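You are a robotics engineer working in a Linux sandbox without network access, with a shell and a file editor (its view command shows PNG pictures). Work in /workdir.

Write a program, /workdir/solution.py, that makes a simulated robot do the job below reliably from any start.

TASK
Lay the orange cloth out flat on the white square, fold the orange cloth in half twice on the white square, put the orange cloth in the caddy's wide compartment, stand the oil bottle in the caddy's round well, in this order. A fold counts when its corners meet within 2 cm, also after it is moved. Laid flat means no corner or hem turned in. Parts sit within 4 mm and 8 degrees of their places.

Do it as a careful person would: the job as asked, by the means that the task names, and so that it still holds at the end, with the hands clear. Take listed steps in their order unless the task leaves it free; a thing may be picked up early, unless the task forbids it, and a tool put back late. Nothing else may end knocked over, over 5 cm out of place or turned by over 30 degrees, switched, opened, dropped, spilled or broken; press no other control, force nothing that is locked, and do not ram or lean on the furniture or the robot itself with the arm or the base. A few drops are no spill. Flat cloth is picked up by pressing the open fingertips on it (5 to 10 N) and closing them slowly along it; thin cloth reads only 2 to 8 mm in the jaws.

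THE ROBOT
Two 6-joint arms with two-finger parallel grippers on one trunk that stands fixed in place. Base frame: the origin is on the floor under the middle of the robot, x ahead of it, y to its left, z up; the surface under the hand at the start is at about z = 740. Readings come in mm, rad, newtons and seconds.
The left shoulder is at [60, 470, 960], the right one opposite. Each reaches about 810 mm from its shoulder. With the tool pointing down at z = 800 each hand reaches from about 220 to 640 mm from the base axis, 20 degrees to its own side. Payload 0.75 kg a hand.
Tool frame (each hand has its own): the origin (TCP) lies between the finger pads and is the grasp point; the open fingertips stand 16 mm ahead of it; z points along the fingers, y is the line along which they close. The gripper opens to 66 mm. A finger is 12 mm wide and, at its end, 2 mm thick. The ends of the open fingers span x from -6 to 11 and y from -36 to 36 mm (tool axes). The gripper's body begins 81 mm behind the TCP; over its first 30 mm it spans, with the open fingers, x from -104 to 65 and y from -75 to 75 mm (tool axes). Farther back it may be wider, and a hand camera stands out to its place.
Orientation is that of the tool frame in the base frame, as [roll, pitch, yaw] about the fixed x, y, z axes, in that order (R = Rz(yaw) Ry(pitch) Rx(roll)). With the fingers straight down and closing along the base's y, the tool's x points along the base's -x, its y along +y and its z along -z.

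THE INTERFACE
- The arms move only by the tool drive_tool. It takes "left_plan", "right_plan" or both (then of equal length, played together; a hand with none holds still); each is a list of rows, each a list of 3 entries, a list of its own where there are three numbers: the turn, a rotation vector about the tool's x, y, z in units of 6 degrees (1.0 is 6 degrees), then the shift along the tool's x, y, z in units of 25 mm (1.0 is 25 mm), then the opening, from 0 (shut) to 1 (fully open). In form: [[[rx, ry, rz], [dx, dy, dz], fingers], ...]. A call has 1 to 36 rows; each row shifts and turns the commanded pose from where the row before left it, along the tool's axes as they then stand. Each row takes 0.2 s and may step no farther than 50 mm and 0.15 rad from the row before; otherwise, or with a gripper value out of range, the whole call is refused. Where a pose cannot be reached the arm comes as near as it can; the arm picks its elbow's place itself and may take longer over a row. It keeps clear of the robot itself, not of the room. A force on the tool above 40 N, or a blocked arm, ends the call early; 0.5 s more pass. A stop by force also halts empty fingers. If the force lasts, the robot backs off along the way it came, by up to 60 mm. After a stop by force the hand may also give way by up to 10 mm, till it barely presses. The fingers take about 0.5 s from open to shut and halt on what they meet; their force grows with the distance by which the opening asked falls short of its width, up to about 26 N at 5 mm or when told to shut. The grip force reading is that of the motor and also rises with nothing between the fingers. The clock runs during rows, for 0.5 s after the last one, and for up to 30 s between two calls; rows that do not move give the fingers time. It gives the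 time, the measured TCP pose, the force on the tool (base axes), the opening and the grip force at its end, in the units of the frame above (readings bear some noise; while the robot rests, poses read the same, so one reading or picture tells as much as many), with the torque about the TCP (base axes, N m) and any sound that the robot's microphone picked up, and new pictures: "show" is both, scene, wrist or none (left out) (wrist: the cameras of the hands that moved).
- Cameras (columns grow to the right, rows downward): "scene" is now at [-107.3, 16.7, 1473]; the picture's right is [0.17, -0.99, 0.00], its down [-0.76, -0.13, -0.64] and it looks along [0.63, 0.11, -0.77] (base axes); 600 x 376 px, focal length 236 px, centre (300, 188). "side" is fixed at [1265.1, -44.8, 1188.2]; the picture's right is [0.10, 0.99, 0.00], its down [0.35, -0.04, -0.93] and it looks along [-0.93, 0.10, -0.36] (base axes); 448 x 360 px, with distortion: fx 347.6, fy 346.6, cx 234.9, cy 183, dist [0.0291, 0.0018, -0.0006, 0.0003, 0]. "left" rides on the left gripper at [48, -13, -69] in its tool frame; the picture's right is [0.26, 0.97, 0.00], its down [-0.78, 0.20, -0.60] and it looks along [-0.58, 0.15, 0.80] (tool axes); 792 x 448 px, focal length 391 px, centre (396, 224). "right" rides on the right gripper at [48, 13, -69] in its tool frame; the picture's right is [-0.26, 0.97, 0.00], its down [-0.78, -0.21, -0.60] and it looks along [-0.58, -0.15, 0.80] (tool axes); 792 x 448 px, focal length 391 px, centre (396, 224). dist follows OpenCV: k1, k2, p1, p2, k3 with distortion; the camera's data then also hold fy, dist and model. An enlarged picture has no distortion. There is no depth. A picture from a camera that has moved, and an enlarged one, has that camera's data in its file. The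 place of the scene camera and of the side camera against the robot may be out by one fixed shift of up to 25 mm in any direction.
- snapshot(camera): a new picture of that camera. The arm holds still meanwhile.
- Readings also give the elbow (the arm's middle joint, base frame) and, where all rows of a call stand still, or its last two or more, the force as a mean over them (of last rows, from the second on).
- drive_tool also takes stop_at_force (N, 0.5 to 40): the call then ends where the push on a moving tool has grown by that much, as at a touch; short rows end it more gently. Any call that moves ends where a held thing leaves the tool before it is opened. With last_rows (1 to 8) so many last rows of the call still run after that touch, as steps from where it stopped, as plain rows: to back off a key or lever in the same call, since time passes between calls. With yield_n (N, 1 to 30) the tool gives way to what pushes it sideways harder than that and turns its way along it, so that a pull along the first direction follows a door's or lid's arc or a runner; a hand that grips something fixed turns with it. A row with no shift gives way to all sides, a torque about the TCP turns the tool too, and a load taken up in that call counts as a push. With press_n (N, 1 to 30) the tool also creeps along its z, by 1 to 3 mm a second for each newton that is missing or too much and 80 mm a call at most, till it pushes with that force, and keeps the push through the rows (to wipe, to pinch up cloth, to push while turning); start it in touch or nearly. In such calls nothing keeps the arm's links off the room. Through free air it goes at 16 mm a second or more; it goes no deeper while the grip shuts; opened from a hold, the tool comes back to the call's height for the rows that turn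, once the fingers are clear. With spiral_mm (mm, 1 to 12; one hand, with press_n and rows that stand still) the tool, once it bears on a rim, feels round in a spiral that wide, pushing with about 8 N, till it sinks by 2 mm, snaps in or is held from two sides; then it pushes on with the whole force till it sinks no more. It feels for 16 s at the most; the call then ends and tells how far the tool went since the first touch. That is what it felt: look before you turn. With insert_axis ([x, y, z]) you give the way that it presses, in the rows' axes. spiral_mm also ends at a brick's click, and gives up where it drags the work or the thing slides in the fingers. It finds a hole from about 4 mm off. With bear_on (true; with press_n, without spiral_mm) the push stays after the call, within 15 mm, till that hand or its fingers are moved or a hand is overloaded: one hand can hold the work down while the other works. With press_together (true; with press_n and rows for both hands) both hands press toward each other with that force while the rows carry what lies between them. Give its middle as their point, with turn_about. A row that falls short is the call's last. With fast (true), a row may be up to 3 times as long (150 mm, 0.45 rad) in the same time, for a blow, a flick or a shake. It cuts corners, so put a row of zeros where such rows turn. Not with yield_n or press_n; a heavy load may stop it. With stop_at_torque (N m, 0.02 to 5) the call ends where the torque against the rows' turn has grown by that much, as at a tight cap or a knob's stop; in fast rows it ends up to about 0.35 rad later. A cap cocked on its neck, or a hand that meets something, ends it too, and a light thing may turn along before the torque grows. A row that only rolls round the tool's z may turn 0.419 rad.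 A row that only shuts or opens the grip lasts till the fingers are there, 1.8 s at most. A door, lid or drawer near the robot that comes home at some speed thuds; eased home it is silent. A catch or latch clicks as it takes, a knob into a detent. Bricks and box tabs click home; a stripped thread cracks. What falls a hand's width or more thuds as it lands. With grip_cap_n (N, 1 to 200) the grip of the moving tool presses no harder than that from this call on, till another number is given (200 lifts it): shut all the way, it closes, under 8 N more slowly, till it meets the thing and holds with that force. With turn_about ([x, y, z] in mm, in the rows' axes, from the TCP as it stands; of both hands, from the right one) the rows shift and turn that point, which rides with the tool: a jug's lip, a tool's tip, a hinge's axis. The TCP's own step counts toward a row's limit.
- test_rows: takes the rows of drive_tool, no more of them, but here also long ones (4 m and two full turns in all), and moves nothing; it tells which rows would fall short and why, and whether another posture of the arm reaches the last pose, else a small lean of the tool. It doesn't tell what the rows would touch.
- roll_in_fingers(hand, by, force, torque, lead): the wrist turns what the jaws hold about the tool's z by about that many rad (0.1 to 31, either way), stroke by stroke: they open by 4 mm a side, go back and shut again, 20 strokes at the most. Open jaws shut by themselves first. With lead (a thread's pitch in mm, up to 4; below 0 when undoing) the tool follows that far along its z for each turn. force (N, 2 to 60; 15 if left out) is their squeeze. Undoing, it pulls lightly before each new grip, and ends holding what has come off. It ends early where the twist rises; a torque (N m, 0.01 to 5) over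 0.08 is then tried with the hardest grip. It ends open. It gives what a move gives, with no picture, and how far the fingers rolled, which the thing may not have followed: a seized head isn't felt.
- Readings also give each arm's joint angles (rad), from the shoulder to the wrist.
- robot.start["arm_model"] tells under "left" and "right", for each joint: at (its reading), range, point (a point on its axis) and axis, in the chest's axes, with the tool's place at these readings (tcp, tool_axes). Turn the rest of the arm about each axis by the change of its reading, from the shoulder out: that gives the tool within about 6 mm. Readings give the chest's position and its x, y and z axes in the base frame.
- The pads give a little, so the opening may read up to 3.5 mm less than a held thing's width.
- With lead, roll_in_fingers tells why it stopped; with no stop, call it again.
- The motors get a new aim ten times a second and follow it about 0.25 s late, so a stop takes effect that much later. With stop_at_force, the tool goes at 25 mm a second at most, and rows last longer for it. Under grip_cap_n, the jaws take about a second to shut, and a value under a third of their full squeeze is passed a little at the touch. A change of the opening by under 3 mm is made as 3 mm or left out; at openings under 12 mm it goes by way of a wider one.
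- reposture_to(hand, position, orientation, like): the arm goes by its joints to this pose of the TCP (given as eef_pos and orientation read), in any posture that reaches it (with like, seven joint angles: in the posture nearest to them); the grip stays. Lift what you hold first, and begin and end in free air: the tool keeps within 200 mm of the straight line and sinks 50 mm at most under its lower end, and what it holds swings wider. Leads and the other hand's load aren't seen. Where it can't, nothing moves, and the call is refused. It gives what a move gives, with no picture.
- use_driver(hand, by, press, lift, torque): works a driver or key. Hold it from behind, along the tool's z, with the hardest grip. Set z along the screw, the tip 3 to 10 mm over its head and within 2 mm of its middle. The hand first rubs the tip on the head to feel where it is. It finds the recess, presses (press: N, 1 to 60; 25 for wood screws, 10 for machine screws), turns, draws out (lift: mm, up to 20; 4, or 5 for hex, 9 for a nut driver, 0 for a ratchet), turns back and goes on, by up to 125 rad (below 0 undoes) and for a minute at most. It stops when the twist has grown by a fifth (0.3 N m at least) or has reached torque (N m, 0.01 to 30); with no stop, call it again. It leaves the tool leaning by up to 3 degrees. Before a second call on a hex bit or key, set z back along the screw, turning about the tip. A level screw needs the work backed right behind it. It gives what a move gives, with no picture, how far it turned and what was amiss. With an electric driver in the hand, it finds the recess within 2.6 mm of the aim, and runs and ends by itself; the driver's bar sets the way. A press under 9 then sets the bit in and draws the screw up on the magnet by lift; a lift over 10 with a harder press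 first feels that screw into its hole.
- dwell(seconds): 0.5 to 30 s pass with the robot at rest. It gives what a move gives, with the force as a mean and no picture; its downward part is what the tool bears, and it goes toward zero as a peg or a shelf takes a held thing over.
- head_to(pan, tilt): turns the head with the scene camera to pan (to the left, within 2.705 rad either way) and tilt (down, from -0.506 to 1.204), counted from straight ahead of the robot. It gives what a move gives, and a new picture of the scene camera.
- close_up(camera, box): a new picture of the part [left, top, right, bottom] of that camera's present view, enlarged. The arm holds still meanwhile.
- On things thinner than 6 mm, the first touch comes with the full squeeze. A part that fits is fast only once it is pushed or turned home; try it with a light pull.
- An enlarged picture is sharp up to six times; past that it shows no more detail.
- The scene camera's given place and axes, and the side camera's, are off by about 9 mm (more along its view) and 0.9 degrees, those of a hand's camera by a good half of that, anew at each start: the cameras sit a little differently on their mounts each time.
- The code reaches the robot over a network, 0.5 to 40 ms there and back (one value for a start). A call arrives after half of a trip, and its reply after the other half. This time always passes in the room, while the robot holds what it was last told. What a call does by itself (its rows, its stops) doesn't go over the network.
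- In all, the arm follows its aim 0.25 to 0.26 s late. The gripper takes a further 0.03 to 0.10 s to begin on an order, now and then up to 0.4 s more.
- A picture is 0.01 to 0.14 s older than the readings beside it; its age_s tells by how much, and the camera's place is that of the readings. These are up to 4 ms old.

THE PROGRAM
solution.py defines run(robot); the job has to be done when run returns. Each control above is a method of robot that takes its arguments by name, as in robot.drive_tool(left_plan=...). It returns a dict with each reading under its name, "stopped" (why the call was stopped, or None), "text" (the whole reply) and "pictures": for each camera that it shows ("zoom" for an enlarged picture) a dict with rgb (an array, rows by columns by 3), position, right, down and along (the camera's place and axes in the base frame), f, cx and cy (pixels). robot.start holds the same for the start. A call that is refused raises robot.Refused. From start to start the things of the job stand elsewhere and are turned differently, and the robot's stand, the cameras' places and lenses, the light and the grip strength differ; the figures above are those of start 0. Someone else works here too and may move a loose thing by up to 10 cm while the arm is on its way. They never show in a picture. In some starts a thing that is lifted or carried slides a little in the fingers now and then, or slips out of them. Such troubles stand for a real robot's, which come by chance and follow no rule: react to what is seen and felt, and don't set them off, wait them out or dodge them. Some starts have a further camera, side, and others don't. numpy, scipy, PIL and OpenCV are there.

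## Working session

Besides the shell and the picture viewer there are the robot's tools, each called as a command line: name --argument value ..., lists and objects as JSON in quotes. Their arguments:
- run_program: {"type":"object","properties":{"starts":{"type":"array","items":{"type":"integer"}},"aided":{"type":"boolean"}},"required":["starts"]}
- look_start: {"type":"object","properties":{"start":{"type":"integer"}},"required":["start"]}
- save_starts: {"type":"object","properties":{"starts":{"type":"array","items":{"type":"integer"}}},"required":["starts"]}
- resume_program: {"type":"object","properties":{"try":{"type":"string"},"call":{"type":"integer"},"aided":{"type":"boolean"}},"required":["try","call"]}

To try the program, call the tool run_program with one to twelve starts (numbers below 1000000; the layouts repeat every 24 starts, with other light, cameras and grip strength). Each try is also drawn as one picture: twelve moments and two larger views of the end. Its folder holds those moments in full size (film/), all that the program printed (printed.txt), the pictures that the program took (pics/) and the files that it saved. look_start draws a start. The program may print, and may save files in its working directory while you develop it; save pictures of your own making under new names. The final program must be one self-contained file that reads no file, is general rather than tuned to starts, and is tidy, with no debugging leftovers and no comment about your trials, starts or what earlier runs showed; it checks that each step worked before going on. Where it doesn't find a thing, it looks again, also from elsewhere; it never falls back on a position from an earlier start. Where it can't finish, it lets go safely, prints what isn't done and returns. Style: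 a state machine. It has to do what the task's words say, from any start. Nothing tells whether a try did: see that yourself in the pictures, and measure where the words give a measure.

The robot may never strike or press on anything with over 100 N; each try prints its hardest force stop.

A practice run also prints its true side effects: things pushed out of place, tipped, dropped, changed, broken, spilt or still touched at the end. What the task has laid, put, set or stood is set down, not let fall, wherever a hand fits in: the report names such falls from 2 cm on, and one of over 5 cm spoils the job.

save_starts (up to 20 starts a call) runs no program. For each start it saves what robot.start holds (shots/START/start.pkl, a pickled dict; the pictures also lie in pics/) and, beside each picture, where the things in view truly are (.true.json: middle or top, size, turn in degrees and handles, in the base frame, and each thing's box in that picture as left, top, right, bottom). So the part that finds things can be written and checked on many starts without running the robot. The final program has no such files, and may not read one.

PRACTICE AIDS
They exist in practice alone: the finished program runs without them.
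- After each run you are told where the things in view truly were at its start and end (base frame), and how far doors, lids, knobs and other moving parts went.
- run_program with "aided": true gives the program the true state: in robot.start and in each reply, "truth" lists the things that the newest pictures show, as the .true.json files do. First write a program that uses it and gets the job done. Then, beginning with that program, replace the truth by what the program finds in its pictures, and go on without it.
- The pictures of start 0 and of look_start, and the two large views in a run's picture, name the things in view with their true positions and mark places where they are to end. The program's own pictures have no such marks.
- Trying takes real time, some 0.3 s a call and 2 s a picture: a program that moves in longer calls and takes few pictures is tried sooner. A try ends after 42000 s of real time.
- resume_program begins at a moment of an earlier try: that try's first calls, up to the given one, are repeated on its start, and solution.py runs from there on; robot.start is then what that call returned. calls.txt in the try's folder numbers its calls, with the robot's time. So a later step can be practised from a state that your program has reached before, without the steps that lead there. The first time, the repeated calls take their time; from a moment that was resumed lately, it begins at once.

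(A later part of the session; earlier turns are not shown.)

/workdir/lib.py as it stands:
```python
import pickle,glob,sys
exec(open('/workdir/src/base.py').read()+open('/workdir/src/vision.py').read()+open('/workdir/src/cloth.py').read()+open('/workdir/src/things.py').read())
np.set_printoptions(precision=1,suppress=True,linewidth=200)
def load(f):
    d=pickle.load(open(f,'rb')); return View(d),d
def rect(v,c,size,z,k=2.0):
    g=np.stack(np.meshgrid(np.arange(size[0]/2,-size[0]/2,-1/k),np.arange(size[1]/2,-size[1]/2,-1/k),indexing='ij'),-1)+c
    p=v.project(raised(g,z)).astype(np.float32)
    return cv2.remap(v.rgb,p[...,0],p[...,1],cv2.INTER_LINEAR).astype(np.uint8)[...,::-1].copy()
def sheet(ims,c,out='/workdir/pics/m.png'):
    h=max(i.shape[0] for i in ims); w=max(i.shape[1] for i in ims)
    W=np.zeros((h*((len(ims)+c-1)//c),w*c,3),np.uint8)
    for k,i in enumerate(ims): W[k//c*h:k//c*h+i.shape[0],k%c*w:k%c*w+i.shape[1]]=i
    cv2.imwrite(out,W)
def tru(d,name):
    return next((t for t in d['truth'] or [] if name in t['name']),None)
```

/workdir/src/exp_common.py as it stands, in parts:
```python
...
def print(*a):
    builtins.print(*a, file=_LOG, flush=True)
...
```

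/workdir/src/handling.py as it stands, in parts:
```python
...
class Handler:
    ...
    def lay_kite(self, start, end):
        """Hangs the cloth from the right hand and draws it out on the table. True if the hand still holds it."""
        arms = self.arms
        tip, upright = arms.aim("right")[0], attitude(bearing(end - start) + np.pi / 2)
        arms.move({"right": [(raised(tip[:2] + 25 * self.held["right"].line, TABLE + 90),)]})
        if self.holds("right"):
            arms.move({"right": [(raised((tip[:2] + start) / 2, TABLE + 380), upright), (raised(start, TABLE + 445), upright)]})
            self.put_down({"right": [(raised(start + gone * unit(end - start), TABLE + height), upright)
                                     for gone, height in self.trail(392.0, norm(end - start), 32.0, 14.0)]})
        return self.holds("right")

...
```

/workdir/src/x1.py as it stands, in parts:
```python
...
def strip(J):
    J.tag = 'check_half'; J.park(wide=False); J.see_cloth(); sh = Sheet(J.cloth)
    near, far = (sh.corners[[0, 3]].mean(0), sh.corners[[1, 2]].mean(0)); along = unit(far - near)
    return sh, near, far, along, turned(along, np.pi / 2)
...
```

run_program --starts '[24,25,26,27,28,32,37,40,41,42,43,47]' --aided true

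```text
start 24: the program ran to its end; ended at 337 s after 210 calls; force stops 0; side effects: none; picture: runs/045_start24/film.png
truly, at the start (base frame, mm): orange cloth middle [434.0, -340.0, 761.0], its own corners [[487.0, -353.0, 741.0], [456.0, -250.0, 741.0], [454.0, -362.0, 773.0], [384.0, -446.0, 742.0]], 22% lying open; white square top [450.0, 60.0, 740.0], turned -90.0 degrees; caddy's wide compartment top [425.0, 390.0, 746.0], turned -90.0 degrees; brown oil bottle middle [402.0, 564.0, 797.0], turned -81.0 degrees; wooden care caddy middle [450.0, 390.0, 760.0], turned -90.0 degrees
truly, at the end (base frame, mm): orange cloth middle [421.0, 406.0, 750.0], its own corners [[496.0, 337.0, 760.0], [494.0, 336.0, 761.0], [495.0, 343.0, 762.0], [498.0, 341.0, 747.0]], 26% lying open; white square top [450.0, 60.0, 740.0], turned -90.0 degrees; caddy's wide compartment top [425.0, 390.0, 746.0], turned -90.0 degrees; brown oil bottle middle [552.0, 389.0, 803.0], turned -106.0 degrees; wooden care caddy middle [450.0, 390.0, 760.0], turned -90.0 degrees

start 25: the program ran to its end; ended at 250 s after 165 calls; force stops 0; side effects: none; picture: runs/045_start25/film.png
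truly, at the start (base frame, mm): orange cloth middle [444.0, -402.0, 762.0], its own corners [[485.0, -389.0, 741.0], [419.0, -309.0, 741.0], [492.0, -358.0, 742.0], [392.0, -520.0, 743.0]], 21% lying open; white square top [500.0, 10.0, 740.0], turned -90.0 degrees; caddy's wide compartment top [475.0, 340.0, 746.0], turned -90.0 degrees; brown oil bottle middle [453.0, 483.0, 797.0], turned -90.0 degrees; wooden care caddy middle [500.0, 340.0, 760.0], turned -90.0 degrees
truly, at the end (base frame, mm): orange cloth middle [471.0, 360.0, 750.0], its own corners [[544.0, 286.0, 762.0], [544.0, 289.0, 747.0], [543.0, 293.0, 747.0], [549.0, 302.0, 756.0]], 26% lying open; white square top [500.0, 10.0, 740.0], turned -90.0 degrees; caddy's wide compartment top [475.0, 340.0, 746.0], turned -90.0 degrees; brown oil bottle middle [603.0, 339.0, 803.0], turned -105.0 degrees

start 26: the program ran to its end; ended at 288 s after 177 calls; force stops 0; side effects: none; picture: runs/045_start26/film.png
truly, at the start (base frame, mm): orange cloth middle [557.0, -337.0, 762.0], its own corners [[597.0, -345.0, 741.0], [550.0, -238.0, 741.0], [620.0, -320.0, 768.0], [531.0, -443.0, 741.0]], 19% lying open; white square top [550.0, 60.0, 740.0], turned -90.0 degrees; caddy's wide compartment top [525.0, 390.0, 746.0], turned -90.0 degrees; brown oil bottle middle [515.0, 556.0, 797.0], turned -88.0 degrees
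truly, at the end (base frame, mm): orange cloth middle [519.0, 398.0, 750.0], its own corners [[592.0, 331.0, 753.0], [586.0, 319.0, 748.0], [583.0, 317.0, 748.0], [582.0, 319.0, 747.0]], 27% lying open; white square top [550.0, 60.0, 740.0], turned -90.0 degrees; caddy's wide compartment top [526.0, 390.0, 746.0], turned -90.0 degrees; brown oil bottle middle [653.0, 391.0, 803.0], turned -107.0 degrees

start 27: the program ran to its end; ended at 272 s after 160 calls; force stops 0; side effects: none; picture: runs/045_start27/film.png
truly, at the start (base frame, mm): orange cloth middle [542.0, -361.0, 761.0], its own corners [[589.0, -368.0, 741.0], [554.0, -260.0, 742.0], [608.0, -356.0, 768.0], [467.0, -448.0, 741.0]], 19% lying open; white square top [500.0, 10.0, 740.0], turned -90.0 degrees; caddy's wide compartment top [475.0, 340.0, 746.0], turned -90.0 degrees; brown oil bottle middle [486.0, 499.0, 797.0], turned -95.0 degrees
truly, at the end (base frame, mm): orange cloth middle [472.0, 348.0, 750.0], its own corners [[550.0, 274.0, 755.0], [545.0, 275.0, 751.0], [545.0, 277.0, 747.0], [553.0, 294.0, 751.0]], 27% lying open; white square top [500.0, 10.0, 740.0], turned -90.0 degrees; caddy's wide compartment top [475.0, 340.0, 746.0], turned -90.0 degrees; brown oil bottle middle [602.0, 340.0, 803.0], turned -113.0 degrees

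start 28: the program ran to its end; ended at 281 s after 174 calls; force stops 0; side effects: none; picture: runs/045_start28/film.png
truly, at the start (base frame, mm): orange cloth middle [479.0, -332.0, 763.0], its own corners [[532.0, -323.0, 741.0], [464.0, -260.0, 741.0], [529.0, -320.0, 780.0], [444.0, -459.0, 741.0]], 20% lying open; white square top [450.0, 10.0, 740.0], turned -90.0 degrees; caddy's wide compartment top [425.0, 340.0, 746.0], turned -90.0 degrees; brown oil bottle middle [432.0, 479.0, 797.0], turned -87.0 degrees; wooden care caddy middle [450.0, 340.0, 760.0], turned -90.0 degrees
truly, at the end (base frame, mm): orange cloth middle [417.0, 357.0, 751.0], its own corners [[485.0, 279.0, 748.0], [505.0, 325.0, 750.0], [505.0, 306.0, 747.0], [492.0, 280.0, 747.0]], 28% lying open; white square top [450.0, 10.0, 740.0], turned -90.0 degrees; caddy's wide compartment top [425.0, 340.0, 746.0], turned -90.0 degrees; brown oil bottle middle [551.0, 340.0, 803.0], turned -103.0 degrees; wooden care caddy middle [450.0, 340.0, 760.0], turned -90.0 degrees

start 32: the program ran to its end; ended at 294 s after 184 calls; force stops 0; side effects: none; picture: runs/045_start32/film.png
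truly, at the start (base frame, mm): orange cloth middle [425.0, -413.0, 761.0], its own corners [[472.0, -408.0, 741.0], [423.0, -323.0, 741.0], [482.0, -367.0, 764.0], [349.0, -492.0, 742.0]], 20% lying open; white square top [400.0, 10.0, 740.0], turned -90.0 degrees; caddy's wide compartment top [375.0, 340.0, 746.0], turned -90.0 degrees; brown oil bottle middle [348.0, 506.0, 797.0], turned -120.0 degrees; wooden care caddy middle [400.0, 340.0, 760.0], turned -90.0 degrees
truly, at the end (base frame, mm): orange cloth middle [369.0, 356.0, 750.0], its own corners [[447.0, 288.0, 751.0], [443.0, 286.0, 751.0], [446.0, 293.0, 760.0], [429.0, 301.0, 749.0]], 26% lying open; white square top [400.0, 10.0, 740.0], turned -90.0 degrees; caddy's wide compartment top [373.0, 341.0, 746.0], turned -90.0 degrees; brown oil bottle middle [500.0, 342.0, 803.0], turned -141.0 degrees; wooden care caddy middle [398.0, 341.0, 760.0], turned -90.0 degrees

start 37: the program ran to its end; ended at 393 s after 238 calls; force stops 0; side effects: none; picture: runs/045_start37/film.png
truly, at the start (base frame, mm): orange cloth middle [493.0, -355.0, 760.0], its own corners [[526.0, -351.0, 741.0], [468.0, -251.0, 741.0], [531.0, -281.0, 757.0], [457.0, -427.0, 773.0]], 24% lying open; white square top [550.0, 10.0, 740.0], turned -90.0 degrees; caddy's wide compartment top [525.0, 340.0, 746.0], turned -90.0 degrees; brown oil bottle middle [532.0, 502.0, 797.0], turned -74.0 degrees
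truly, at the end (base frame, mm): orange cloth middle [523.0, 363.0, 750.0], its own corners [[601.0, 298.0, 747.0], [598.0, 303.0, 762.0], [601.0, 290.0, 753.0], [599.0, 296.0, 747.0]], 27% lying open; white square top [550.0, 10.0, 740.0], turned -90.0 degrees; caddy's wide compartment top [527.0, 340.0, 746.0], turned -90.0 degrees; brown oil bottle middle [655.0, 340.0, 803.0], turned -91.0 degrees

start 40: the program ran to its end; ended at 225 s after 136 calls; force stops 0; side effects: none; picture: runs/045_start40/film.png
truly, at the start (base frame, mm): orange cloth middle [589.0, -334.0, 760.0], its own corners [[631.0, -364.0, 741.0], [603.0, -247.0, 741.0], [615.0, -323.0, 783.0], [540.0, -448.0, 741.0]], 23% lying open; white square top [550.0, 60.0, 740.0], turned -90.0 degrees; caddy's wide compartment top [525.0, 390.0, 746.0], turned -90.0 degrees; brown oil bottle middle [527.0, 564.0, 797.0], turned -109.0 degrees; wooden care caddy middle [550.0, 390.0, 760.0], turned -90.0 degrees
truly, at the end (base frame, mm): orange cloth middle [519.0, 399.0, 750.0], its own corners [[592.0, 324.0, 749.0], [591.0, 326.0, 747.0], [591.0, 325.0, 754.0], [587.0, 320.0, 749.0]], 27% lying open; white square top [550.0, 60.0, 740.0], turned -90.0 degrees; caddy's wide compartment top [526.0, 390.0, 746.0], turned -90.0 degrees; brown oil bottle middle [653.0, 390.0, 803.0], turned -129.0 degrees

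start 41: the program ran to its end; ended at 251 s after 160 calls; force stops 0; side effects: none; picture: runs/045_start41/film.png
truly, at the start (base frame, mm): orange cloth middle [538.0, -324.0, 764.0], its own corners [[587.0, -335.0, 741.0], [550.0, -237.0, 742.0], [578.0, -316.0, 785.0], [541.0, -432.0, 741.0]], 20% lying open; white square top [500.0, 10.0, 740.0], turned -90.0 degrees; caddy's wide compartment top [475.0, 340.0, 746.0], turned -90.0 degrees; brown oil bottle middle [453.0, 524.0, 797.0], turned -104.0 degrees; wooden care caddy middle [500.0, 340.0, 760.0], turned -90.0 degrees
truly, at the end (base frame, mm): orange cloth middle [464.0, 360.0, 751.0], its own corners [[538.0, 296.0, 763.0], [535.0, 288.0, 747.0], [535.0, 279.0, 749.0], [541.0, 299.0, 749.0]], 26% lying open; white square top [500.0, 10.0, 740.0], turned -90.0 degrees; caddy's wide compartment top [475.0, 340.0, 746.0], turned -90.0 degrees; brown oil bottle middle [602.0, 340.0, 803.0], turned -126.0 degrees

start 42: the program ran to its end; ended at 263 s after 167 calls; force stops 0; side effects: none; picture: runs/045_start42/film.png
truly, at the start (base frame, mm): orange cloth middle [565.0, -332.0, 758.0], its own corners [[610.0, -333.0, 741.0], [553.0, -245.0, 741.0], [634.0, -325.0, 766.0], [493.0, -448.0, 741.0]], 23% lying open; white square top [600.0, 10.0, 740.0], turned -90.0 degrees; caddy's wide compartment top [575.0, 340.0, 746.0], turned -90.0 degrees; brown oil bottle middle [566.0, 513.0, 797.0], turned -103.0 degrees; wooden care caddy middle [600.0, 340.0, 760.0], turned -90.0 degrees
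truly, at the end (base frame, mm): orange cloth middle [568.0, 350.0, 750.0], its own corners [[639.0, 278.0, 747.0], [640.0, 280.0, 749.0], [634.0, 265.0, 749.0], [637.0, 280.0, 758.0]], 27% lying open; white square top [600.0, 10.0, 740.0], turned -90.0 degrees; caddy's wide compartment top [575.0, 340.0, 746.0], turned -90.0 degrees; brown oil bottle middle [702.0, 340.0, 803.0], turned -120.0 degrees

start 43: the program ran to its end; ended at 195 s after 125 calls; force stops 0; side effects: none; picture: runs/045_start43/film.png
truly, at the start (base frame, mm): orange cloth middle [531.0, -298.0, 762.0], its own corners [[578.0, -292.0, 741.0], [515.0, -211.0, 741.0], [568.0, -253.0, 747.0], [506.0, -415.0, 741.0]], 23% lying open; white square top [500.0, 10.0, 740.0], turned -90.0 degrees; caddy's wide compartment top [475.0, 340.0, 746.0], turned -90.0 degrees; brown oil bottle middle [506.0, 515.0, 797.0], turned -98.0 degrees
truly, at the end (base frame, mm): orange cloth middle [471.0, 342.0, 750.0], its own corners [[553.0, 282.0, 755.0], [539.0, 264.0, 755.0], [537.0, 265.0, 748.0], [536.0, 264.0, 747.0]], 27% lying open; white square top [500.0, 10.0, 740.0], turned -90.0 degrees; caddy's wide compartment top [475.0, 340.0, 746.0], turned -90.0 degrees; brown oil bottle middle [602.0, 340.0, 803.0], turned -117.0 degrees

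start 47: the program ran to its end; ended at 295 s after 193 calls; force stops 0; side effects: none; picture: runs/045_start47/film.png
truly, at the start (base frame, mm): orange cloth middle [555.0, -325.0, 757.0], its own corners [[602.0, -328.0, 741.0], [532.0, -244.0, 741.0], [492.0, -267.0, 744.0], [532.0, -482.0, 741.0]], 27% lying open; white square top [600.0, 10.0, 740.0], turned -90.0 degrees; caddy's wide compartment top [575.0, 340.0, 746.0], turned -90.0 degrees; brown oil bottle middle [587.0, 497.0, 797.0], turned -94.0 degrees
truly, at the end (base frame, mm): orange cloth middle [576.0, 348.0, 750.0], its own corners [[643.0, 270.0, 756.0], [652.0, 291.0, 749.0], [641.0, 267.0, 748.0], [644.0, 270.0, 755.0]], 27% lying open; white square top [600.0, 10.0, 740.0], turned -90.0 degrees; caddy's wide compartment top [575.0, 340.0, 746.0], turned -90.0 degrees; brown oil bottle middle [737.0, 489.0, 760.0], turned -88.0 degrees
```

```bash
cd /workdir; ./seq.sh 045; python3 an40.py 045; cat seq.sh an40.py
```

```text
24: tip@20 t drop_anchor@38 tip@40 t apex@74 TOW hem@105 TOW smooth@125 smooth@145 hem@153 AWAY smooth@177 hem@196 AWAY smooth@217 hem@226 AWAY smooth@246 fold_once@254 fold_twice@271 [13,17,289,294,294,299] quarter@283 [6,6,10,14,19,22] spine@288 stow_cloth@296 stowed@304 [2,6,6,13,15,15] [2,6,6,13,15,15] bottle@306 carry_bottle@315 insert_bottle@325 leave_bottle@331 bottle@334 END
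25: tip@20 tip@34 t drop_anchor@52 tip@55 t apex@88 TOW smooth@112 hem@129 AWAY smooth@149 tug@158 fold_once@167 fold_twice@183 [6,8,291,293,295,297] quarter@195 [2,10,12,13,15,15] spine@200 stow_cloth@209 stowed@216 [4,14,15,16,16,17] [4,14,15,16,16,17] bottle@219 carry_bottle@228 insert_bottle@238 leave_bottle@244 bottle@247 END
26: tip@19 t drop_anchor@36 tip@38 t apex@72 TOW hem@116 TOW smooth@131 hem@139 TOW smooth@159 hem@177 AWAY smooth@197 fold_once@206 fold_twice@223 [4,8,312,313,314,315] quarter@234 [3,5,7,9,12,13] spine@238 stow_cloth@247 stowed@255 [2,3,4,14,17,17] [2,3,4,14,17,17] bottle@257 carry_bottle@267 insert_bottle@276 leave_bottle@282 bottle@285 END
27: tip@20 t apex@55 TOW hem@97 TOW hem@118 TOW smooth@142 hem@160 AWAY smooth@181 fold_once@189 fold_twice@206 [7,8,291,295,296,300] quarter@218 [4,7,9,11,11,14] spine@222 stow_cloth@231 stowed@238 [4,7,10,19,20,21] [4,7,10,19,20,21] bottle@241 carry_bottle@250 insert_bottle@259 leave_bottle@265 bottle@269 END
28: tip@19 t drop_anchor@37 tip@39 t apex@72 TOW hem@104 AWAY smooth@131 smooth@150 hem@162 TOW smooth@182 fold_once@200 fold_twice@217 [9,15,288,293,295,300] quarter@228 [15,17,17,32,32,44] spine@233 stow_cloth@241 stowed@249 [7,19,29,33,46,50] [7,19,29,33,46,50] bottle@251 carry_bottle@260 insert_bottle@269 leave_bottle@275 bottle@278 END
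32: tip@19 t apex@54 TOW hem@86 AWAY smooth@107 smooth@126 hem@138 AWAY smooth@157 hem@175 AWAY smooth@196 tug@204 fold_once@214 fold_twice@229 [20,21,275,280,285,291] quarter@241 [6,9,9,21,22,23] spine@245 stow_cloth@254 stowed@261 [4,10,12,19,21,21] [4,10,12,19,21,21] bottle@263 carry_bottle@272 insert_bottle@282 leave_bottle@288 bottle@291 END
37: tip@19 t drop_anchor@37 tip@39 t hem@72 tip@72 t apex@106 TOW tip@148 t apex@183 TOW smooth@206 smooth@224 hem@237 AWAY smooth@261 hem@278 AWAY smooth@300 fold_once@309 fold_twice@326 [5,9,292,293,296,297] quarter@338 [3,10,12,14,15,17] spine@342 stow_cloth@351 stowed@358 [2,8,10,15,15,16] [2,8,10,15,15,16] bottle@361 carry_bottle@370 insert_bottle@380 leave_bottle@386 bottle@390 END
40: tip@19 t apex@58 TOW hem@100 AWAY smooth@123 tug@132 fold_once@141 fold_twice@158 [5,5,315,317,317,319] quarter@170 [4,4,8,8,9,10] spine@175 stow_cloth@183 stowed@191 [3,5,6,7,7,8] [3,5,6,7,7,8] bottle@194 carry_bottle@204 insert_bottle@213 leave_bottle@219 bottle@222 END
41: tip@19 tip@34 t drop_anchor@52 tip@54 t apex@88 TOW smooth@110 hem@128 AWAY smooth@150 fold_once@168 fold_twice@185 [9,13,286,292,295,301] quarter@197 [7,9,11,13,15,15] spine@201 stow_cloth@209 stowed@217 [9,12,14,18,20,22] [9,12,14,18,20,22] bottle@219 carry_bottle@229 insert_bottle@239 leave_bottle@245 bottle@248 END
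42: tip@19 t drop_anchor@44 tip@46 tip@60 t apex@100 TOW hem@123 AWAY smooth@150 tug@168 fold_once@178 fold_twice@195 [8,10,308,314,315,321] quarter@207 [5,10,11,19,24,24] spine@211 stow_cloth@220 stowed@228 [3,9,11,14,16,17] [3,9,11,14,16,17] bottle@230 carry_bottle@240 insert_bottle@250 leave_bottle@256 bottle@259 END
43: tip@20 t apex@59 TOW hem@82 AWAY smooth@104 fold_once@112 fold_twice@130 [4,9,311,311,317,317] quarter@141 [6,7,10,10,13,19] spine@146 stow_cloth@154 stowed@162 [1,7,8,22,24,26] [1,7,8,22,24,26] bottle@164 carry_bottle@174 insert_bottle@183 leave_bottle@189 bottle@192 END
47: tip@18 t drop_anchor@42 tip@44 t apex@83 TOW hem@105 AWAY hem@125 AWAY smooth@145 tug@162 fold_once@171 fold_twice@188 [3,11,311,311,316,316] quarter@200 [6,7,9,10,15,16] spine@204 stow_cloth@213 stowed@220 [1,8,8,23,23,26] [1,8,8,23,23,26] bottle@223 carry_bottle@233 insert_bottle@242 insert_bottle@250 insert_bottle@258 leave_bottle@271 bottle@280 bottle@282 END
24 flat z[4, 11, 0, 2] ck_half[[-5,-5,16],[0,289,1],[-12,294,-2]]299 quarter[[-4,-7,12],[-7,-12,14],[-13,-13,13]]22 hang[[-4,-6,12],[-7,-10,13],[-8,-3,13]]17 stowed[[-2,-4,13],[-4,-4,14],[-3,2,15]]15
25 flat z[0, 6, 0, 0] ck_half[[0,4,8],[2,297,-1],[-4,295,0]]297 quarter[[-2,-1,0],[-1,-7,14],[2,3,12]]15 hang[[-2,-1,0],[-2,-5,15],[2,10,10]]16 stowed[[1,-4,0],[1,-7,15],[6,9,9]]17
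26 flat z[0, 0, 7, 0] ck_half[[3,-2,3],[2,312,6],[-4,313,0]]315 quarter[[1,-3,1],[5,5,2],[6,8,7]]13 hang[[1,-3,1],[5,5,2],[6,9,8]]14 stowed[[1,-2,1],[4,0,1],[11,12,6]]17
27 flat z[0, 3, 0, 0] ck_half[[5,5,5],[9,300,0],[3,296,0]]300 quarter[[3,2,3],[9,-2,6],[9,9,6]]14 hang[[3,2,4],[8,-2,7],[9,16,5]]19 stowed[[0,-2,4],[6,-3,8],[9,17,4]]21
28 flat z[0, 0, 7, 0] ck_half[[13,7,-5],[23,300,8],[22,295,0]]300 quarter[[14,4,-5],[28,15,-5],[31,32,-2]]44 hang[[13,5,-5],[27,24,-5],[29,44,-2]]52 stowed[[7,1,-1],[20,27,-1],[20,46,2]]50
32 flat z[0, 12, 16, 0] ck_half[[11,-5,17],[9,275,10],[16,285,-8]]291 quarter[[19,-12,2],[14,-16,0],[14,-17,9]]23 hang[[18,-12,2],[13,-16,0],[15,-12,9]]21 stowed[[17,-13,2],[13,-15,2],[17,-7,11]]21
37 flat z[0, 0, 0, 6] ck_half[[3,4,0],[2,297,0],[-7,296,-2]]297 quarter[[2,2,1],[1,-10,3],[-1,3,15]]17 hang[[2,2,1],[0,-9,4],[-2,4,14]]16 stowed[[-1,-2,0],[0,-8,6],[-2,5,15]]16
40 flat z[4, 0, 2, 0] ck_half[[5,-2,1],[4,315,3],[-1,317,2]]319 quarter[[4,-1,2],[-2,-9,0],[0,-8,4]]10 hang[[5,-1,2],[-2,-9,0],[1,-4,6]]10 stowed[[1,-2,2],[-4,-6,2],[0,-1,7]]8
41 flat z[1, 0, 8, 11] ck_half[[7,-6,1],[7,286,8],[2,295,0]]301 quarter[[6,-7,1],[6,4,3],[3,0,15]]15 hang[[6,-7,1],[5,6,3],[3,5,15]]18 stowed[[1,-9,2],[6,11,2],[3,8,16]]22
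42 flat z[6, 3, 3, 0] ck_half[[4,7,7],[7,321,5],[3,315,0]]321 quarter[[3,5,0],[-3,-19,0],[6,2,10]]24 hang[[3,5,0],[-4,-15,0],[5,6,9]]24 stowed[[1,2,2],[-5,-13,2],[-2,2,11]]17
43 flat z[5, 2, 5, 0] ck_half[[6,6,3],[3,317,8],[3,317,4]]317 quarter[[5,4,1],[7,2,8],[15,8,9]]19 hang[[5,4,1],[7,2,8],[16,14,9]]23 stowed[[1,1,1],[3,0,8],[17,18,8]]26
47 flat z[0, 8, 2, 0] ck_half[[3,5,10],[8,316,6],[5,316,4]]316 quarter[[5,1,5],[3,-5,7],[12,9,5]]16 hang[[4,1,6],[2,-3,8],[11,16,4]]21 stowed[[3,3,7],[2,3,8],[11,24,1]]26
#!/bin/sh
cd /workdir; for k in $(ls runs | grep ^$1 | sed "s/$1_start//" | sort -n); do echo -n "$k: "; grep '^##\|SPREAD\|^END\|STOP.*limit' runs/$1_start$k/log.txt | awk '/^##/{printf "%s@%d ", $2, $3} /SPREAD/{$1="";$2=""; gsub(/ /,""); printf "%s ", $0} /STOP/{printf "FORCE "} /^END/{printf "END"}' | sed 's/take_//g; s/find_square@[0-9]* //; s/survey@[0-9]* //g; s/_corners//g; s/lay_toward@[0-9]*/TOW/g; s/lay_away@[0-9]*/AWAY/g; s/tail@[0-9]*/t/g; s/check_//g'; echo; tail -n 2 runs/$1_start$k/printed.txt | cut -c1-200; done
# an40.py RUN: corner offsets through the folds
from lib import *
import re
for D in sorted(glob.glob(f'runs/{sys.argv[1]}_start*/')):
    L=open(D+'log.txt').read().split('\n'); ids=None; out=[]; st=''
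    for l in L:
        if l.startswith('##'): st=l.split()[1]
        m=re.match(r'LOOK \d+ (\w+) .*?(\[\[.*\]\])',l)
        if m: C=np.array(eval(m.group(2)))
        if l.startswith('## fold_once'):
            r=np.argsort(C[:,1])[:2]; q=np.argsort(C[:,1])[2:]; r=r[np.argsort(C[r,0])]; q=q[np.argsort(C[q,0])]; ids=[r[0],r[1],q[1],q[0]]; out.append('flat z%s'%(C[ids,2]-741).tolist())
        if m and ids and (m.group(1) in('check_half','check_quarter','stowed') or st=='stow_cloth' or m.group(1).startswith('fix')):
            out.append(m.group(1)[-7:]+str((C[ids[1:]]-C[ids[0]]).tolist()).replace(' ','')+'%d'%max(norm(a-b) for a in C for b in C))
    if out: print(D[14:-1],' '.join(out))
```

```bash
cd /workdir; sed -n '/## take_bottle/,$p' runs/045_start47/log.txt | cut -c1-220
```

```text
## take_bottle 223.3 call 147
LOOK 27 caddy_take_bottle None [[643, 270, 756], [652, 291, 749], [641, 267, 748], [644, 270, 755]] (0.27, 771.0) real 1820
   well [ 98.4 330.3] yaw 0.01 covered 9
  look_down<take_bottle    t=226.9 | l [652.1 358.3 857.5] lag[-1.  -1.3 -0.5] F[ 2 -1  4] w66.0
  look_down<take_bottle    t=227.6 | l [652.4 358.2 856.4] lag[-0.7 -1.4 -1.6] F[ 1 -1  3] w66.0
  look_down<take_bottle    t=229.3 | l [560.9 508.2 884.5] lag[-0.3  1.9 -3.5] F[3 0 4] w66.0
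  look_down<take_bottle    t=230.0 | l [560.9 508.2 884.4] lag[-0.3  1.9 -3.6] F[-1  0  3] w66.0
  take_bottle<<module>     t=233.0 | l [570.5 507.4 798.4] lag[ 1.1  0.6 -1.6] F[-6 -1  2] w37.2
## carry_bottle 233.0 call 153
  move_bottle<carry_bottle t=236.1 | l [680.1 502.7 810.1] lag[-2.3  0.  -2.3] F[-18  -1   1] w37.2
LOOK 28 caddy_carry_bottle None [[643, 270, 756], [652, 291, 749], [641, 267, 748], [644, 270, 755]] (0.27, 771.0) real 1854
   well [ 98.2 330.9] yaw 0.01 covered 9
  move_bottle<carry_bottle t=237.5 | l [679.5 502.5 848.3] lag[-2.8 -0.2 -8.1] F[ 2  0 -9] w37.2
  watch_grip<watch_grip    t=238.2 | l [679.6 502.4 848.7] lag[-2.8 -0.3 -7.7] F[ 2  1 -8] w37.2
   GRIP foot [675.4 501.8 773.4] changed [ 6.4  0.1 15.7] slide 0.0 None
LOOK 29 grip None None None real 1861
  move_bottle<carry_bottle t=241.5 | l [687.2 349.7 870.4] lag[-2.8 -2.7 -3. ] F[-21   4  -2] w37.2
  watch_grip<watch_grip    t=242.2 | l [689.2 349.  870. ] lag[-0.8 -3.3 -3.4] F[ 9 -2  2] w37.2
   GRIP foot [686.1 349.6 794.6] changed [0. 0. 0.] slide 1.0 None
LOOK 30 grip None None None real 1874
## insert_bottle 242.2 call 159
  move_bottle<insert_bottle t=243.4 | l [669.5 352.6 859.7] lag[-1.5 -3.3 -5.1] F[17 -3 -5] w37.2
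  move_bottle<insert_bottle t=244.8 | l [668.9 357.8 855.6] lag[ 0.4 -1.7  0.8] F[14 -4 -3] w37.2
  move_bottle<insert_bottle t=247.1 | l [691.7 354.9 850.7] lag[ 0.2 -0.4  3.3] F[-20   3   2] w37.2
  move_bottle<insert_bottle t=248.4 | l [701.2 351.7 848.5] lag[ 9.7 -3.7 25.2] F[ 8 -2 17] w37.2
  move_bottle<insert_bottle t=249.9 | l [688.7 355.3 869.5] lag[-2.8 -0.1 -6.9] F[ 2  0 -8] w37.2
  watch_grip<watch_grip    t=250.6 | l [688.9 355.3 870.5] lag[-2.6 -0.  -5.9] F[ 0  0 -8] w37.2
   GRIP foot [685.1 355.8 795.1] changed [0. 0. 0.] slide None None
LOOK 31 grip None None None real 1909
## insert_bottle 250.6 call 165
  move_bottle<insert_bottle t=251.8 | l [668.3 357.2 860.2] lag[-0.8 -0.4 -4.7] F[17 -2 -6] w37.2
  move_bottle<insert_bottle t=253.1 | l [664.  357.4 853. ] lag[-2.  -1.3 -1.8] F[13 -3 -3] w37.2
  move_bottle<insert_bottle t=255.4 | l [688.6 353.6 850.2] lag[-0.4 -0.8  2.8] F[-18   4   2] w37.2
  move_bottle<insert_bottle t=256.7 | l [698.5 352.6 848.2] lag[ 9.5 -1.8 24.8] F[ 6 -2 17] w37.2
  move_bottle<insert_bottle t=258.2 | l [687.8 353.8 869.8] lag[-1.2 -0.6 -6.6] F[ 3 -1 -8] w37.2
  watch_grip<watch_grip    t=258.9 | l [687.8 353.8 870.3] lag[-1.2 -0.6 -6.1] F[ 3  0 -8] w37.2
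   GRIP foot [683.8 354.6 795. ] changed [0. 0. 0.] slide None None
LOOK 32 grip None None None real 1937
## insert_bottle 258.9 call 171
  move_bottle<insert_bottle t=260.3 | l [669.  355.3 861. ] lag[-0.3  0.2 -3.8] F[17 -2 -5] w37.2
  move_bottle<insert_bottle t=261.6 | l [664.6 355.4 852.1] lag[-1.1 -0.3 -2.8] F[15 -2 -4] w37.2
  move_bottle<insert_bottle t=263.9 | l [689.1 351.2 850.3] lag[ 0.4 -0.1  2.9] F[-17   3   1] w37.2
  move_bottle<insert_bottle t=265.2 | l [698.3 350.5 848.4] lag[ 9.6 -0.8 25. ] F[ 7  0 16] w37.2
  move_bottle<insert_bottle t=266.7 | l [686.9 351.8 868.9] lag[-1.8  0.5 -7.5] F[ 4  0 -9] w37.2
  watch_grip<watch_grip    t=267.4 | l [687.2 351.5 870.2] lag[-1.5  0.2 -6.2] F[ 4 -1 -8] w37.2
   GRIP foot [683.5 352.3 794.8] changed [0. 0. 0.] slide None None
LOOK 33 grip None None None real 1968
  move_bottle<insert_bottle t=271.1 | l [681.  502.  875.2] lag[-1.2 -0.6 -5.2] F[23  1 -3] w37.2
## leave_bottle 271.1 call 178
  STOP drive_tool stopped in row 17 (left hand): the force on the tool changed by as much as was asked; the commanded pose now lies on the row's line, as far along as the tool got []
  leave_bottle<<module>    CUT t=277.4 | l [686.8 501.  809.7] lag[-0.  -0.2  0.2] F[ 4  1 -1] w37.2
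  leave_bottle<<module>    t=278.9 | l [686.9 500.7 809.7] lag[ 0.1 -0.3  0.1] F[2 0 0] w66.0
  leave_bottle<<module>    t=280.4 | l [666.  501.2 918. ] lag[-2.2  0.9 -1.7] F[ 1  0 -6] w66.0
## check_bottle 280.4 call 183
## take_bottle 282.9 call 185
LOOK 34 caddy_take_bottle None [[643, 270, 756], [652, 291, 749], [641, 267, 748], [644, 270, 755]] (0.27, 771.0) real 2013
   well [ 98.2 330.3] yaw 0.01 covered 9
  look_down<caddy_views    t=286.0 | l [ 609.7  441.  1038.1] lag[-2.4 -1.3 -1.9] F[-13   0  -3] w66.0
  look_down<caddy_views    t=286.7 | l [ 610.   441.2 1037.9] lag[-2.  -1.2 -2.1] F[-12   1  -3] w66.0
  look_down<caddy_views    t=288.7 | l [ 690.   318.9 1040.7] lag[-2.  -3.4  0.7] F[-20   4  -8] w66.0
  look_down<caddy_views    t=289.4 | l [ 690.4  318.8 1041.2] lag[-1.7 -3.5  1.2] F[-21   4  -8] w66.0
  look_down<caddy_views    t=292.1 | l [ 532.5  582.9 1040.6] lag[0.4 0.5 0.6] F[13  4  3] w66.0
  look_down<caddy_views    t=292.8 | l [ 532.4  582.9 1040.6] lag[0.3 0.5 0.6] F[13  3  4] w66.0
END None 295.0 [True, True, True, False]
```

```bash
cd /workdir; cat zs.sh mont.py lib.py | head -80; ls runs/045_start25
```

```text
#!/bin/sh
cd /workdir; python3 - "$@" <<'P'
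from lib import *
import os
ims=[]; W=int(os.environ.get('W',450))
for r in sys.argv[1:]:
  for f in sorted(glob.glob(f'runs/{r}*/a*{os.environ.get("P","_z")}*.jpg')):
    i=cv2.imread(f); q=min(W/i.shape[1],.66*W/i.shape[0]); i=cv2.resize(i,None,fx=q,fy=q,interpolation=cv2.INTER_AREA); cv2.putText(i,f[5:8]+f[14:].replace('/',' ')[:-4],(2,12),0,.45,(255,0,0),1); ims.append(i)
sheet(ims,min(len(ims),1800//W))
P
import sys,glob
from PIL import Image,ImageDraw
def mont(files,out,cols=3,w=600,h=None):
    ims=[Image.open(f).convert('RGB') for f in files]
    ims=[i.resize((w,int(i.height*w/i.width))) for i in ims]
    h=max(i.height for i in ims)
    W=Image.new('RGB',(w*cols,h*((len(ims)+cols-1)//cols)))
    for k,(i,f) in enumerate(zip(ims,files)):
        ImageDraw.Draw(i).text((3,3),'/'.join(f.split('/')[-3:]),fill=(255,255,0))
        W.paste(i,((k%cols)*w,(k//cols)*h))
    W.save(out)
if __name__=='__main__':
    mont(sys.argv[3:],'/workdir/pics/m.png',int(sys.argv[1]),int(sys.argv[2]))
import pickle,glob,sys
exec(open('/workdir/src/base.py').read()+open('/workdir/src/vision.py').read()+open('/workdir/src/cloth.py').read()+open('/workdir/src/things.py').read())
np.set_printoptions(precision=1,suppress=True,linewidth=200)
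def load(f):
    d=pickle.load(open(f,'rb')); return View(d),d
def rect(v,c,size,z,k=2.0):
    g=np.stack(np.meshgrid(np.arange(size[0]/2,-size[0]/2,-1/k),np.arange(size[1]/2,-size[1]/2,-1/k),indexing='ij'),-1)+c
    p=v.project(raised(g,z)).astype(np.float32)
    return cv2.remap(v.rgb,p[...,0],p[...,1],cv2.INTER_LINEAR).astype(np.uint8)[...,::-1].copy()
def sheet(ims,c,out='/workdir/pics/m.png'):
    h=max(i.shape[0] for i in ims); w=max(i.shape[1] for i in ims)
    W=np.zeros((h*((len(ims)+c-1)//c),w*c,3),np.uint8)
    for k,i in enumerate(ims): W[k//c*h:k//c*h+i.shape[0],k%c*w:k%c*w+i.shape[1]]=i
    cv2.imwrite(out,W)
def tru(d,name):
    return next((t for t in d['truth'] or [] if name in t['name']),None)
a01_survey.jpg
a02_take_tip.jpg
a03_take_tip.jpg
a04_hang.jpg
a05_take_tail.jpg
a06_take_tip.jpg
a07_hang.jpg
a08_take_tail.jpg
a09_hang.jpg
a10_take_apex.jpg
a11_hang.jpg
a12_survey.jpg
a13_survey.jpg
a14_hang.jpg
a15_survey.jpg
a16_survey.jpg
a17_survey.jpg
a18_hang.jpg
a19_check_half.jpg
a20_check_quarter.jpg
a21_quarter_z.jpg
a22_caddy_take_spine.jpg
a23_hang.jpg
a24_check_stowed.jpg
a25_caddy_check_stowed.jpg
a26_stowed.jpg
a27_caddy_take_bottle.jpg
a28_caddy_carry_bottle.jpg
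a29_grip.jpg
a30_grip.jpg
calls.txt
film
film.png
log.txt
pics
printed.txt
solution.py
v01_survey.pkl
v02_take_tip.pkl
v03_take_tip.pkl
v04_hang.pkl
v05_take_tail.pkl
v06_take_tip.pkl
v07_hang.pkl
v08_take_tail.pkl
v09_hang.pkl
v10_take_apex.pkl
v11_hang.pkl
v12_survey.pkl
v13_survey.pkl
v14_hang.pkl
v15_survey.pkl
v16_survey.pkl
v17_survey.pkl
v18_hang.pkl
v19_check_half.pkl
v20_check_quarter.pkl
v21_quarter_z.pkl
v22_caddy_take_spine.pkl
v23_hang.pkl
v24_check_stowed.pkl
v25_caddy_check_stowed.pkl
v26_stowed.pkl
v27_caddy_take_bottle.pkl
v28_caddy_carry_bottle.pkl
v29_grip.pkl
v30_grip.pkl
```

```bash
cd /workdir; P=quarter_z W=450 ./zs.sh 045
```

```text
(no output)
```

View /workdir/pics/m.png

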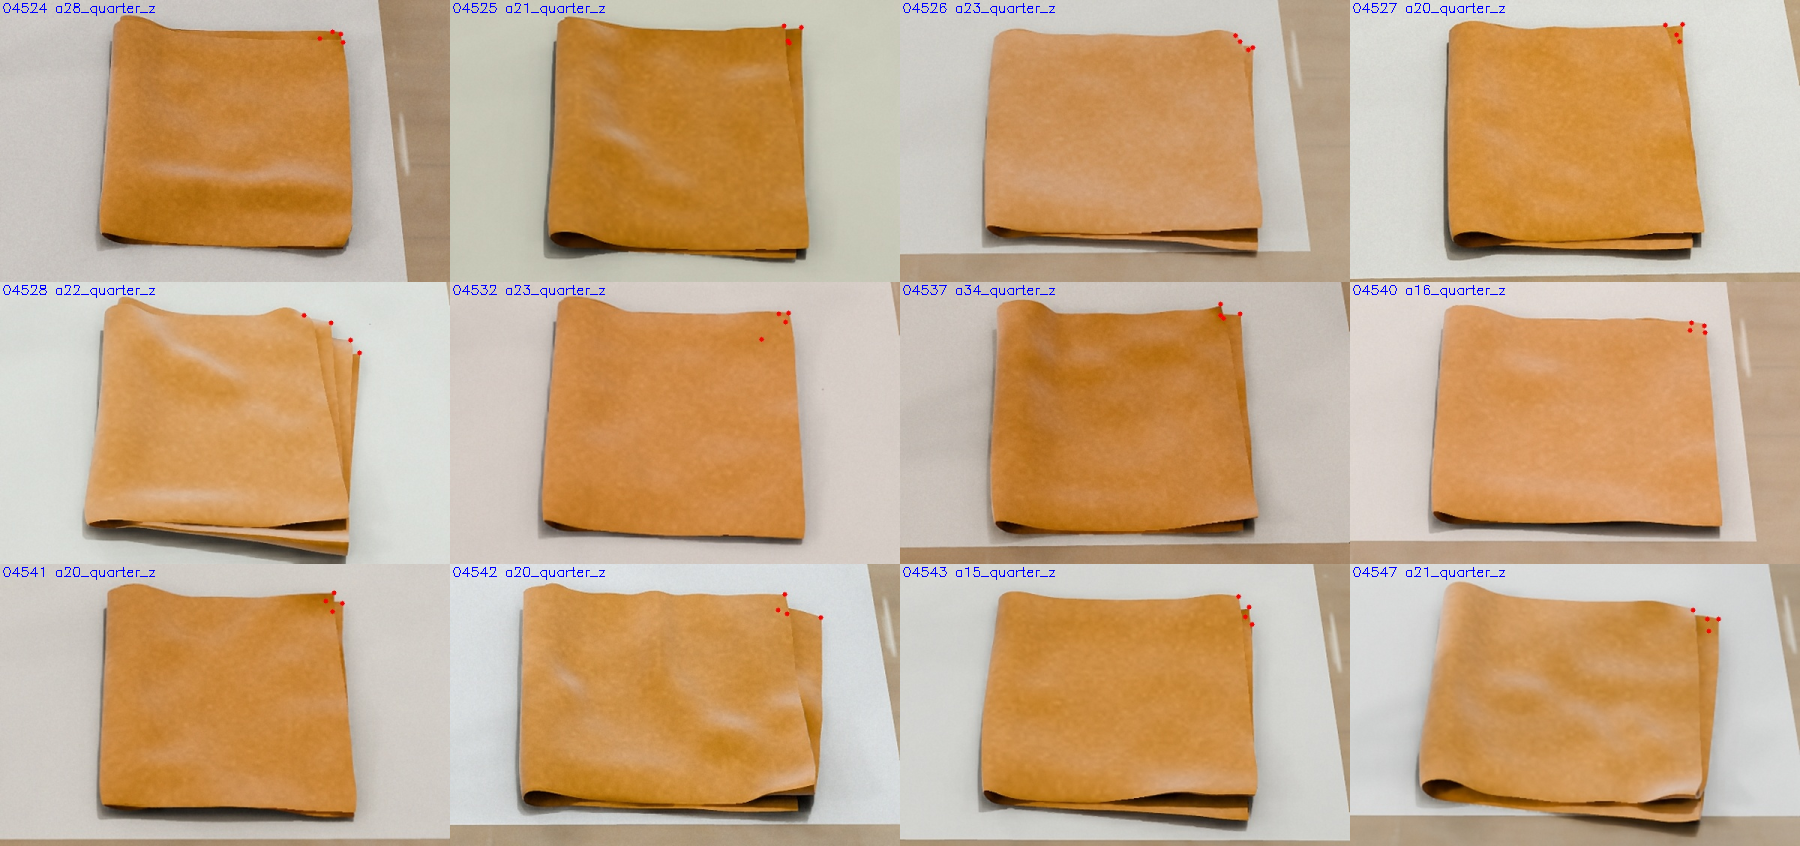

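```bash
cd /workdir; cat > an46.py <<'EOF'
# an46.py RUNS: absolute corner motion through fan / scoop / stow
from lib import *
import re
for R in sys.argv[1:]:
  for D in sorted(glob.glob(f'runs/{R}_start*/')):
    L=open(D+'log.txt').read().split('\n'); ids=None; st=''; H={}; fan=None
    for l in L:
        if l.startswith('##'): st=l.split()[1]
        if l.startswith('dS'): pass
        m=re.match(r'LOOK \d+ (\w+) .*?(\[\[.*\]\])',l)
        if m: C=np.array(eval(m.group(2)))
        if l.startswith('## fold_once'):
            r=np.argsort(C[:,1])[:2]; q=np.argsort(C[:,1])[2:]; r=r[np.argsort(C[r,0])]; q=q[np.argsort(C[q,0])]; ids=[r[0],r[1],q[1],q[0]]; H['flat']=C[ids]
        if m and ids: H[m.group(1) if m.group(1)!='hang' else 'hang_'+st]=C[ids]
        if l.strip().startswith('fan<'): fan=l.split('|')[1]
        if st=='fold_once' and l.strip().startswith('put_down'): pd=re.findall(r'\| . (\[.*?\])',l)
    if 'check_quarter' in H:
        print(D[5:-1],'base moved',(H['check_quarter']-H['check_half'])[:2].tolist(),'spine',[re.sub(' +',' ',p) for p in pd],'fan',re.sub(' +',' ',fan))
EOF
python3 an46.py 045 044; P=check_half W=450 ./zs.sh 045
```

```text
045_start24 base moved [[-1, -2, -2], [0, -4, -6]] spine ['[344.1 195.2 746.8]', '[345.1 -76.4 746.4]'] fan  l [340.5 -86.9 752.4] lag[-2.7 -0.4 -2.6] F[ 5 -23 -8] w2.7
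045_start25 base moved [[-3, -2, -1], [-5, -7, -9]] spine ['[345. 183.3 747.1]', '[345.6 -89.7 748.1]'] fan  l [343.2 -95.9 754.6] lag[-0.4 -0.6 -0.4] F[ 0 -4 3] w2.9
045_start26 base moved [[-10, -7, -3], [-12, -8, -5]] spine ['[381.5 203.7 746.8]', '[381.2 -82.7 743.8]'] fan  l [381.1 -93.4 751.7] lag[ 1.9 2.5 -3.3] F[ 2 -4 2] w2.0
045_start27 base moved [[-2, 0, 0], [-4, -3, -2]] spine ['[348.2 175.8 745.3]', '[343. -94.8 751.9]'] fan  l [ 342.6 -106.4 753.8] lag[ 1.8 0.5 -1.2] F[-3 14 4] w2.7
045_start28 base moved [[-15, -9, 0], [-14, -12, 0]] spine ['[349. 181. 746.7]', '[344.4 -90.4 747.1]'] fan  l [342.6 -93.3 744.2] lag[ 0.4 5.3 -10.8] F[ 3 -13 -4] w2.2
045_start32 base moved [[-2, 0, -6], [6, -7, -21]] spine ['[344.7 181. 746.5]', '[344. -93.7 746.1]'] fan  l [ 339.9 -102.2 751.8] lag[-2.1 1. -3.2] F[ 1 -4 2] w2.7
045_start37 base moved [[-1, 0, -2], [-2, -2, -1]] spine ['[382.2 180.1 748.9]', '[381. -89.6 747.2]'] fan  l [ 379.1 -100. 756.3] lag[0.1 1.5 1.3] F[-1 4 2] w2.2
045_start40 base moved [[0, -1, 0], [-1, 0, 1]] spine ['[382.4 201.1 747.8]', '[381.8 -84.6 745. ]'] fan  l [ 378.9 -100.9 753.8] lag[-0.9 -1.3 -1.2] F[ 1 -6 1] w2.2
045_start41 base moved [[-3, -2, 0], [-4, -3, 0]] spine ['[344.7 187.4 748. ]', '[344.1 -76.7 747.2]'] fan  l [342. -82.3 751.4] lag[-0.2 1.3 -3.6] F[ 6 -22 -8] w2.1
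045_start42 base moved [[-3, -2, 0], [-4, -4, -7]] spine ['[431. 179.4 747.5]', '[431.5 -97.4 747.7]'] fan  l [ 428.5 -114.2 755.8] lag[-1.1 0.7 0.8] F[ 0 -1 2] w2.7
045_start43 base moved [[-14, -10, 0], [-15, -12, -2]] spine ['[347.8 176.8 746.2]', '[ 347.4 -109.6 747.4]'] fan  l [ 346.2 -119.3 756.4] lag[0.8 0.1 1.4] F[ 1 -3 4] w2.3
045_start47 base moved [[-18, -11, -1], [-16, -15, -6]] spine ['[427.3 188.7 746.1]', '[427. -95.5 745.1]'] fan  l [ 426.7 -101.7 750.7] lag[ 1.7 4.2 -4.3] F[ 4 -7 0] w2.5
044_start30 base moved [[-3, -1, -1], [-4, -5, -4]] spine ['[344.9 187. 749.1]', '[344.9 -86.3 748.8]'] fan  l [342.5 -95.8 751.8] lag[-0.4 -0.3 -3.2] F[-4 16 4] w2.5
044_start31 base moved [[-13, -8, 0], [-15, -11, 0]] spine ['[344.4 200.3 745.9]', '[344.4 -81.1 747.8]'] fan  l [341.3 -90.9 746.2] lag[-1.1 2.7 -8.8] F[ 2 -8 -2] w2.6
044_start33 base moved [[-6, -3, -2], [-6, -5, 0]] spine ['[382. 204.5 747.5]', '[380.3 -86.7 746. ]'] fan  l [379.2 -96.9 753.1] lag[ 0.9 1.6 -1.9] F[-5 18 6] w1.7
044_start34 base moved [[0, -1, 0], [-1, 0, 0]] spine ['[435.8 177.3 748.2]', '[435.7 -97.2 745.9]'] fan  l [ 433.7 -106.9 756.4] lag[0.1 1.2 1.4] F[ 1 -4 2] w2.2
044_start35 base moved [[-11, -10, 0], [-11, -11, 1]] spine ['[333.7 80.5 747.7]', '[ 333.1 -208.5 747.4]'] fan  l [ 330.4 -221.9 759.5] lag[-0.7 -1.6 4.5] F[ 1 -3 3] w2.9
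044_start36 base moved [[-27, -19, 0], [-28, -17, -1]] spine ['[432.1 171.3 745.7]', '[ 428.5 -103.3 746.9]'] fan  l [ 424.4 -117.4 751.5] lag[-1.9 3.1 -3.5] F[ 2 -7 1] w2.7
044_start38 base moved [[-4, -2, -1], [-4, -6, -9]] spine ['[344.7 184.3 746.8]', '[346.2 -87.8 748. ]'] fan  l [ 342.2 -101.2 751.2] lag[-2.1 0.3 -3.8] F[ 2 -6 1] w2.7
044_start39 base moved [[-1, -1, 0], [2, -3, -9]] spine ['[346.4 179.6 748.7]', '[344.7 -92.3 746.7]'] fan  l [ 342.3 -103.6 756.9] lag[-0.4 -0.9 1.9] F[-1 5 3] w2.9
044_start45 base moved [[-3, -2, -3], [-5, -4, -5]] spine ['[347. 183.5 745.8]', '[343.2 -89.6 746.9]'] fan  l [ 342.2 -101.1 750.5] lag[ 1.2 1. -4.5] F[ 0 -7 0] w2.9
044_start46 base moved [[-1, -1, 0], [-3, -4, -1]] spine ['[346. 184. 747.6]', '[ 346.4 -101.4 746.8]'] fan  l [ 344.5 -113.7 753.3] lag[ 0. -0.1 -1.7] F[ 1 -6 1] w2.2
```

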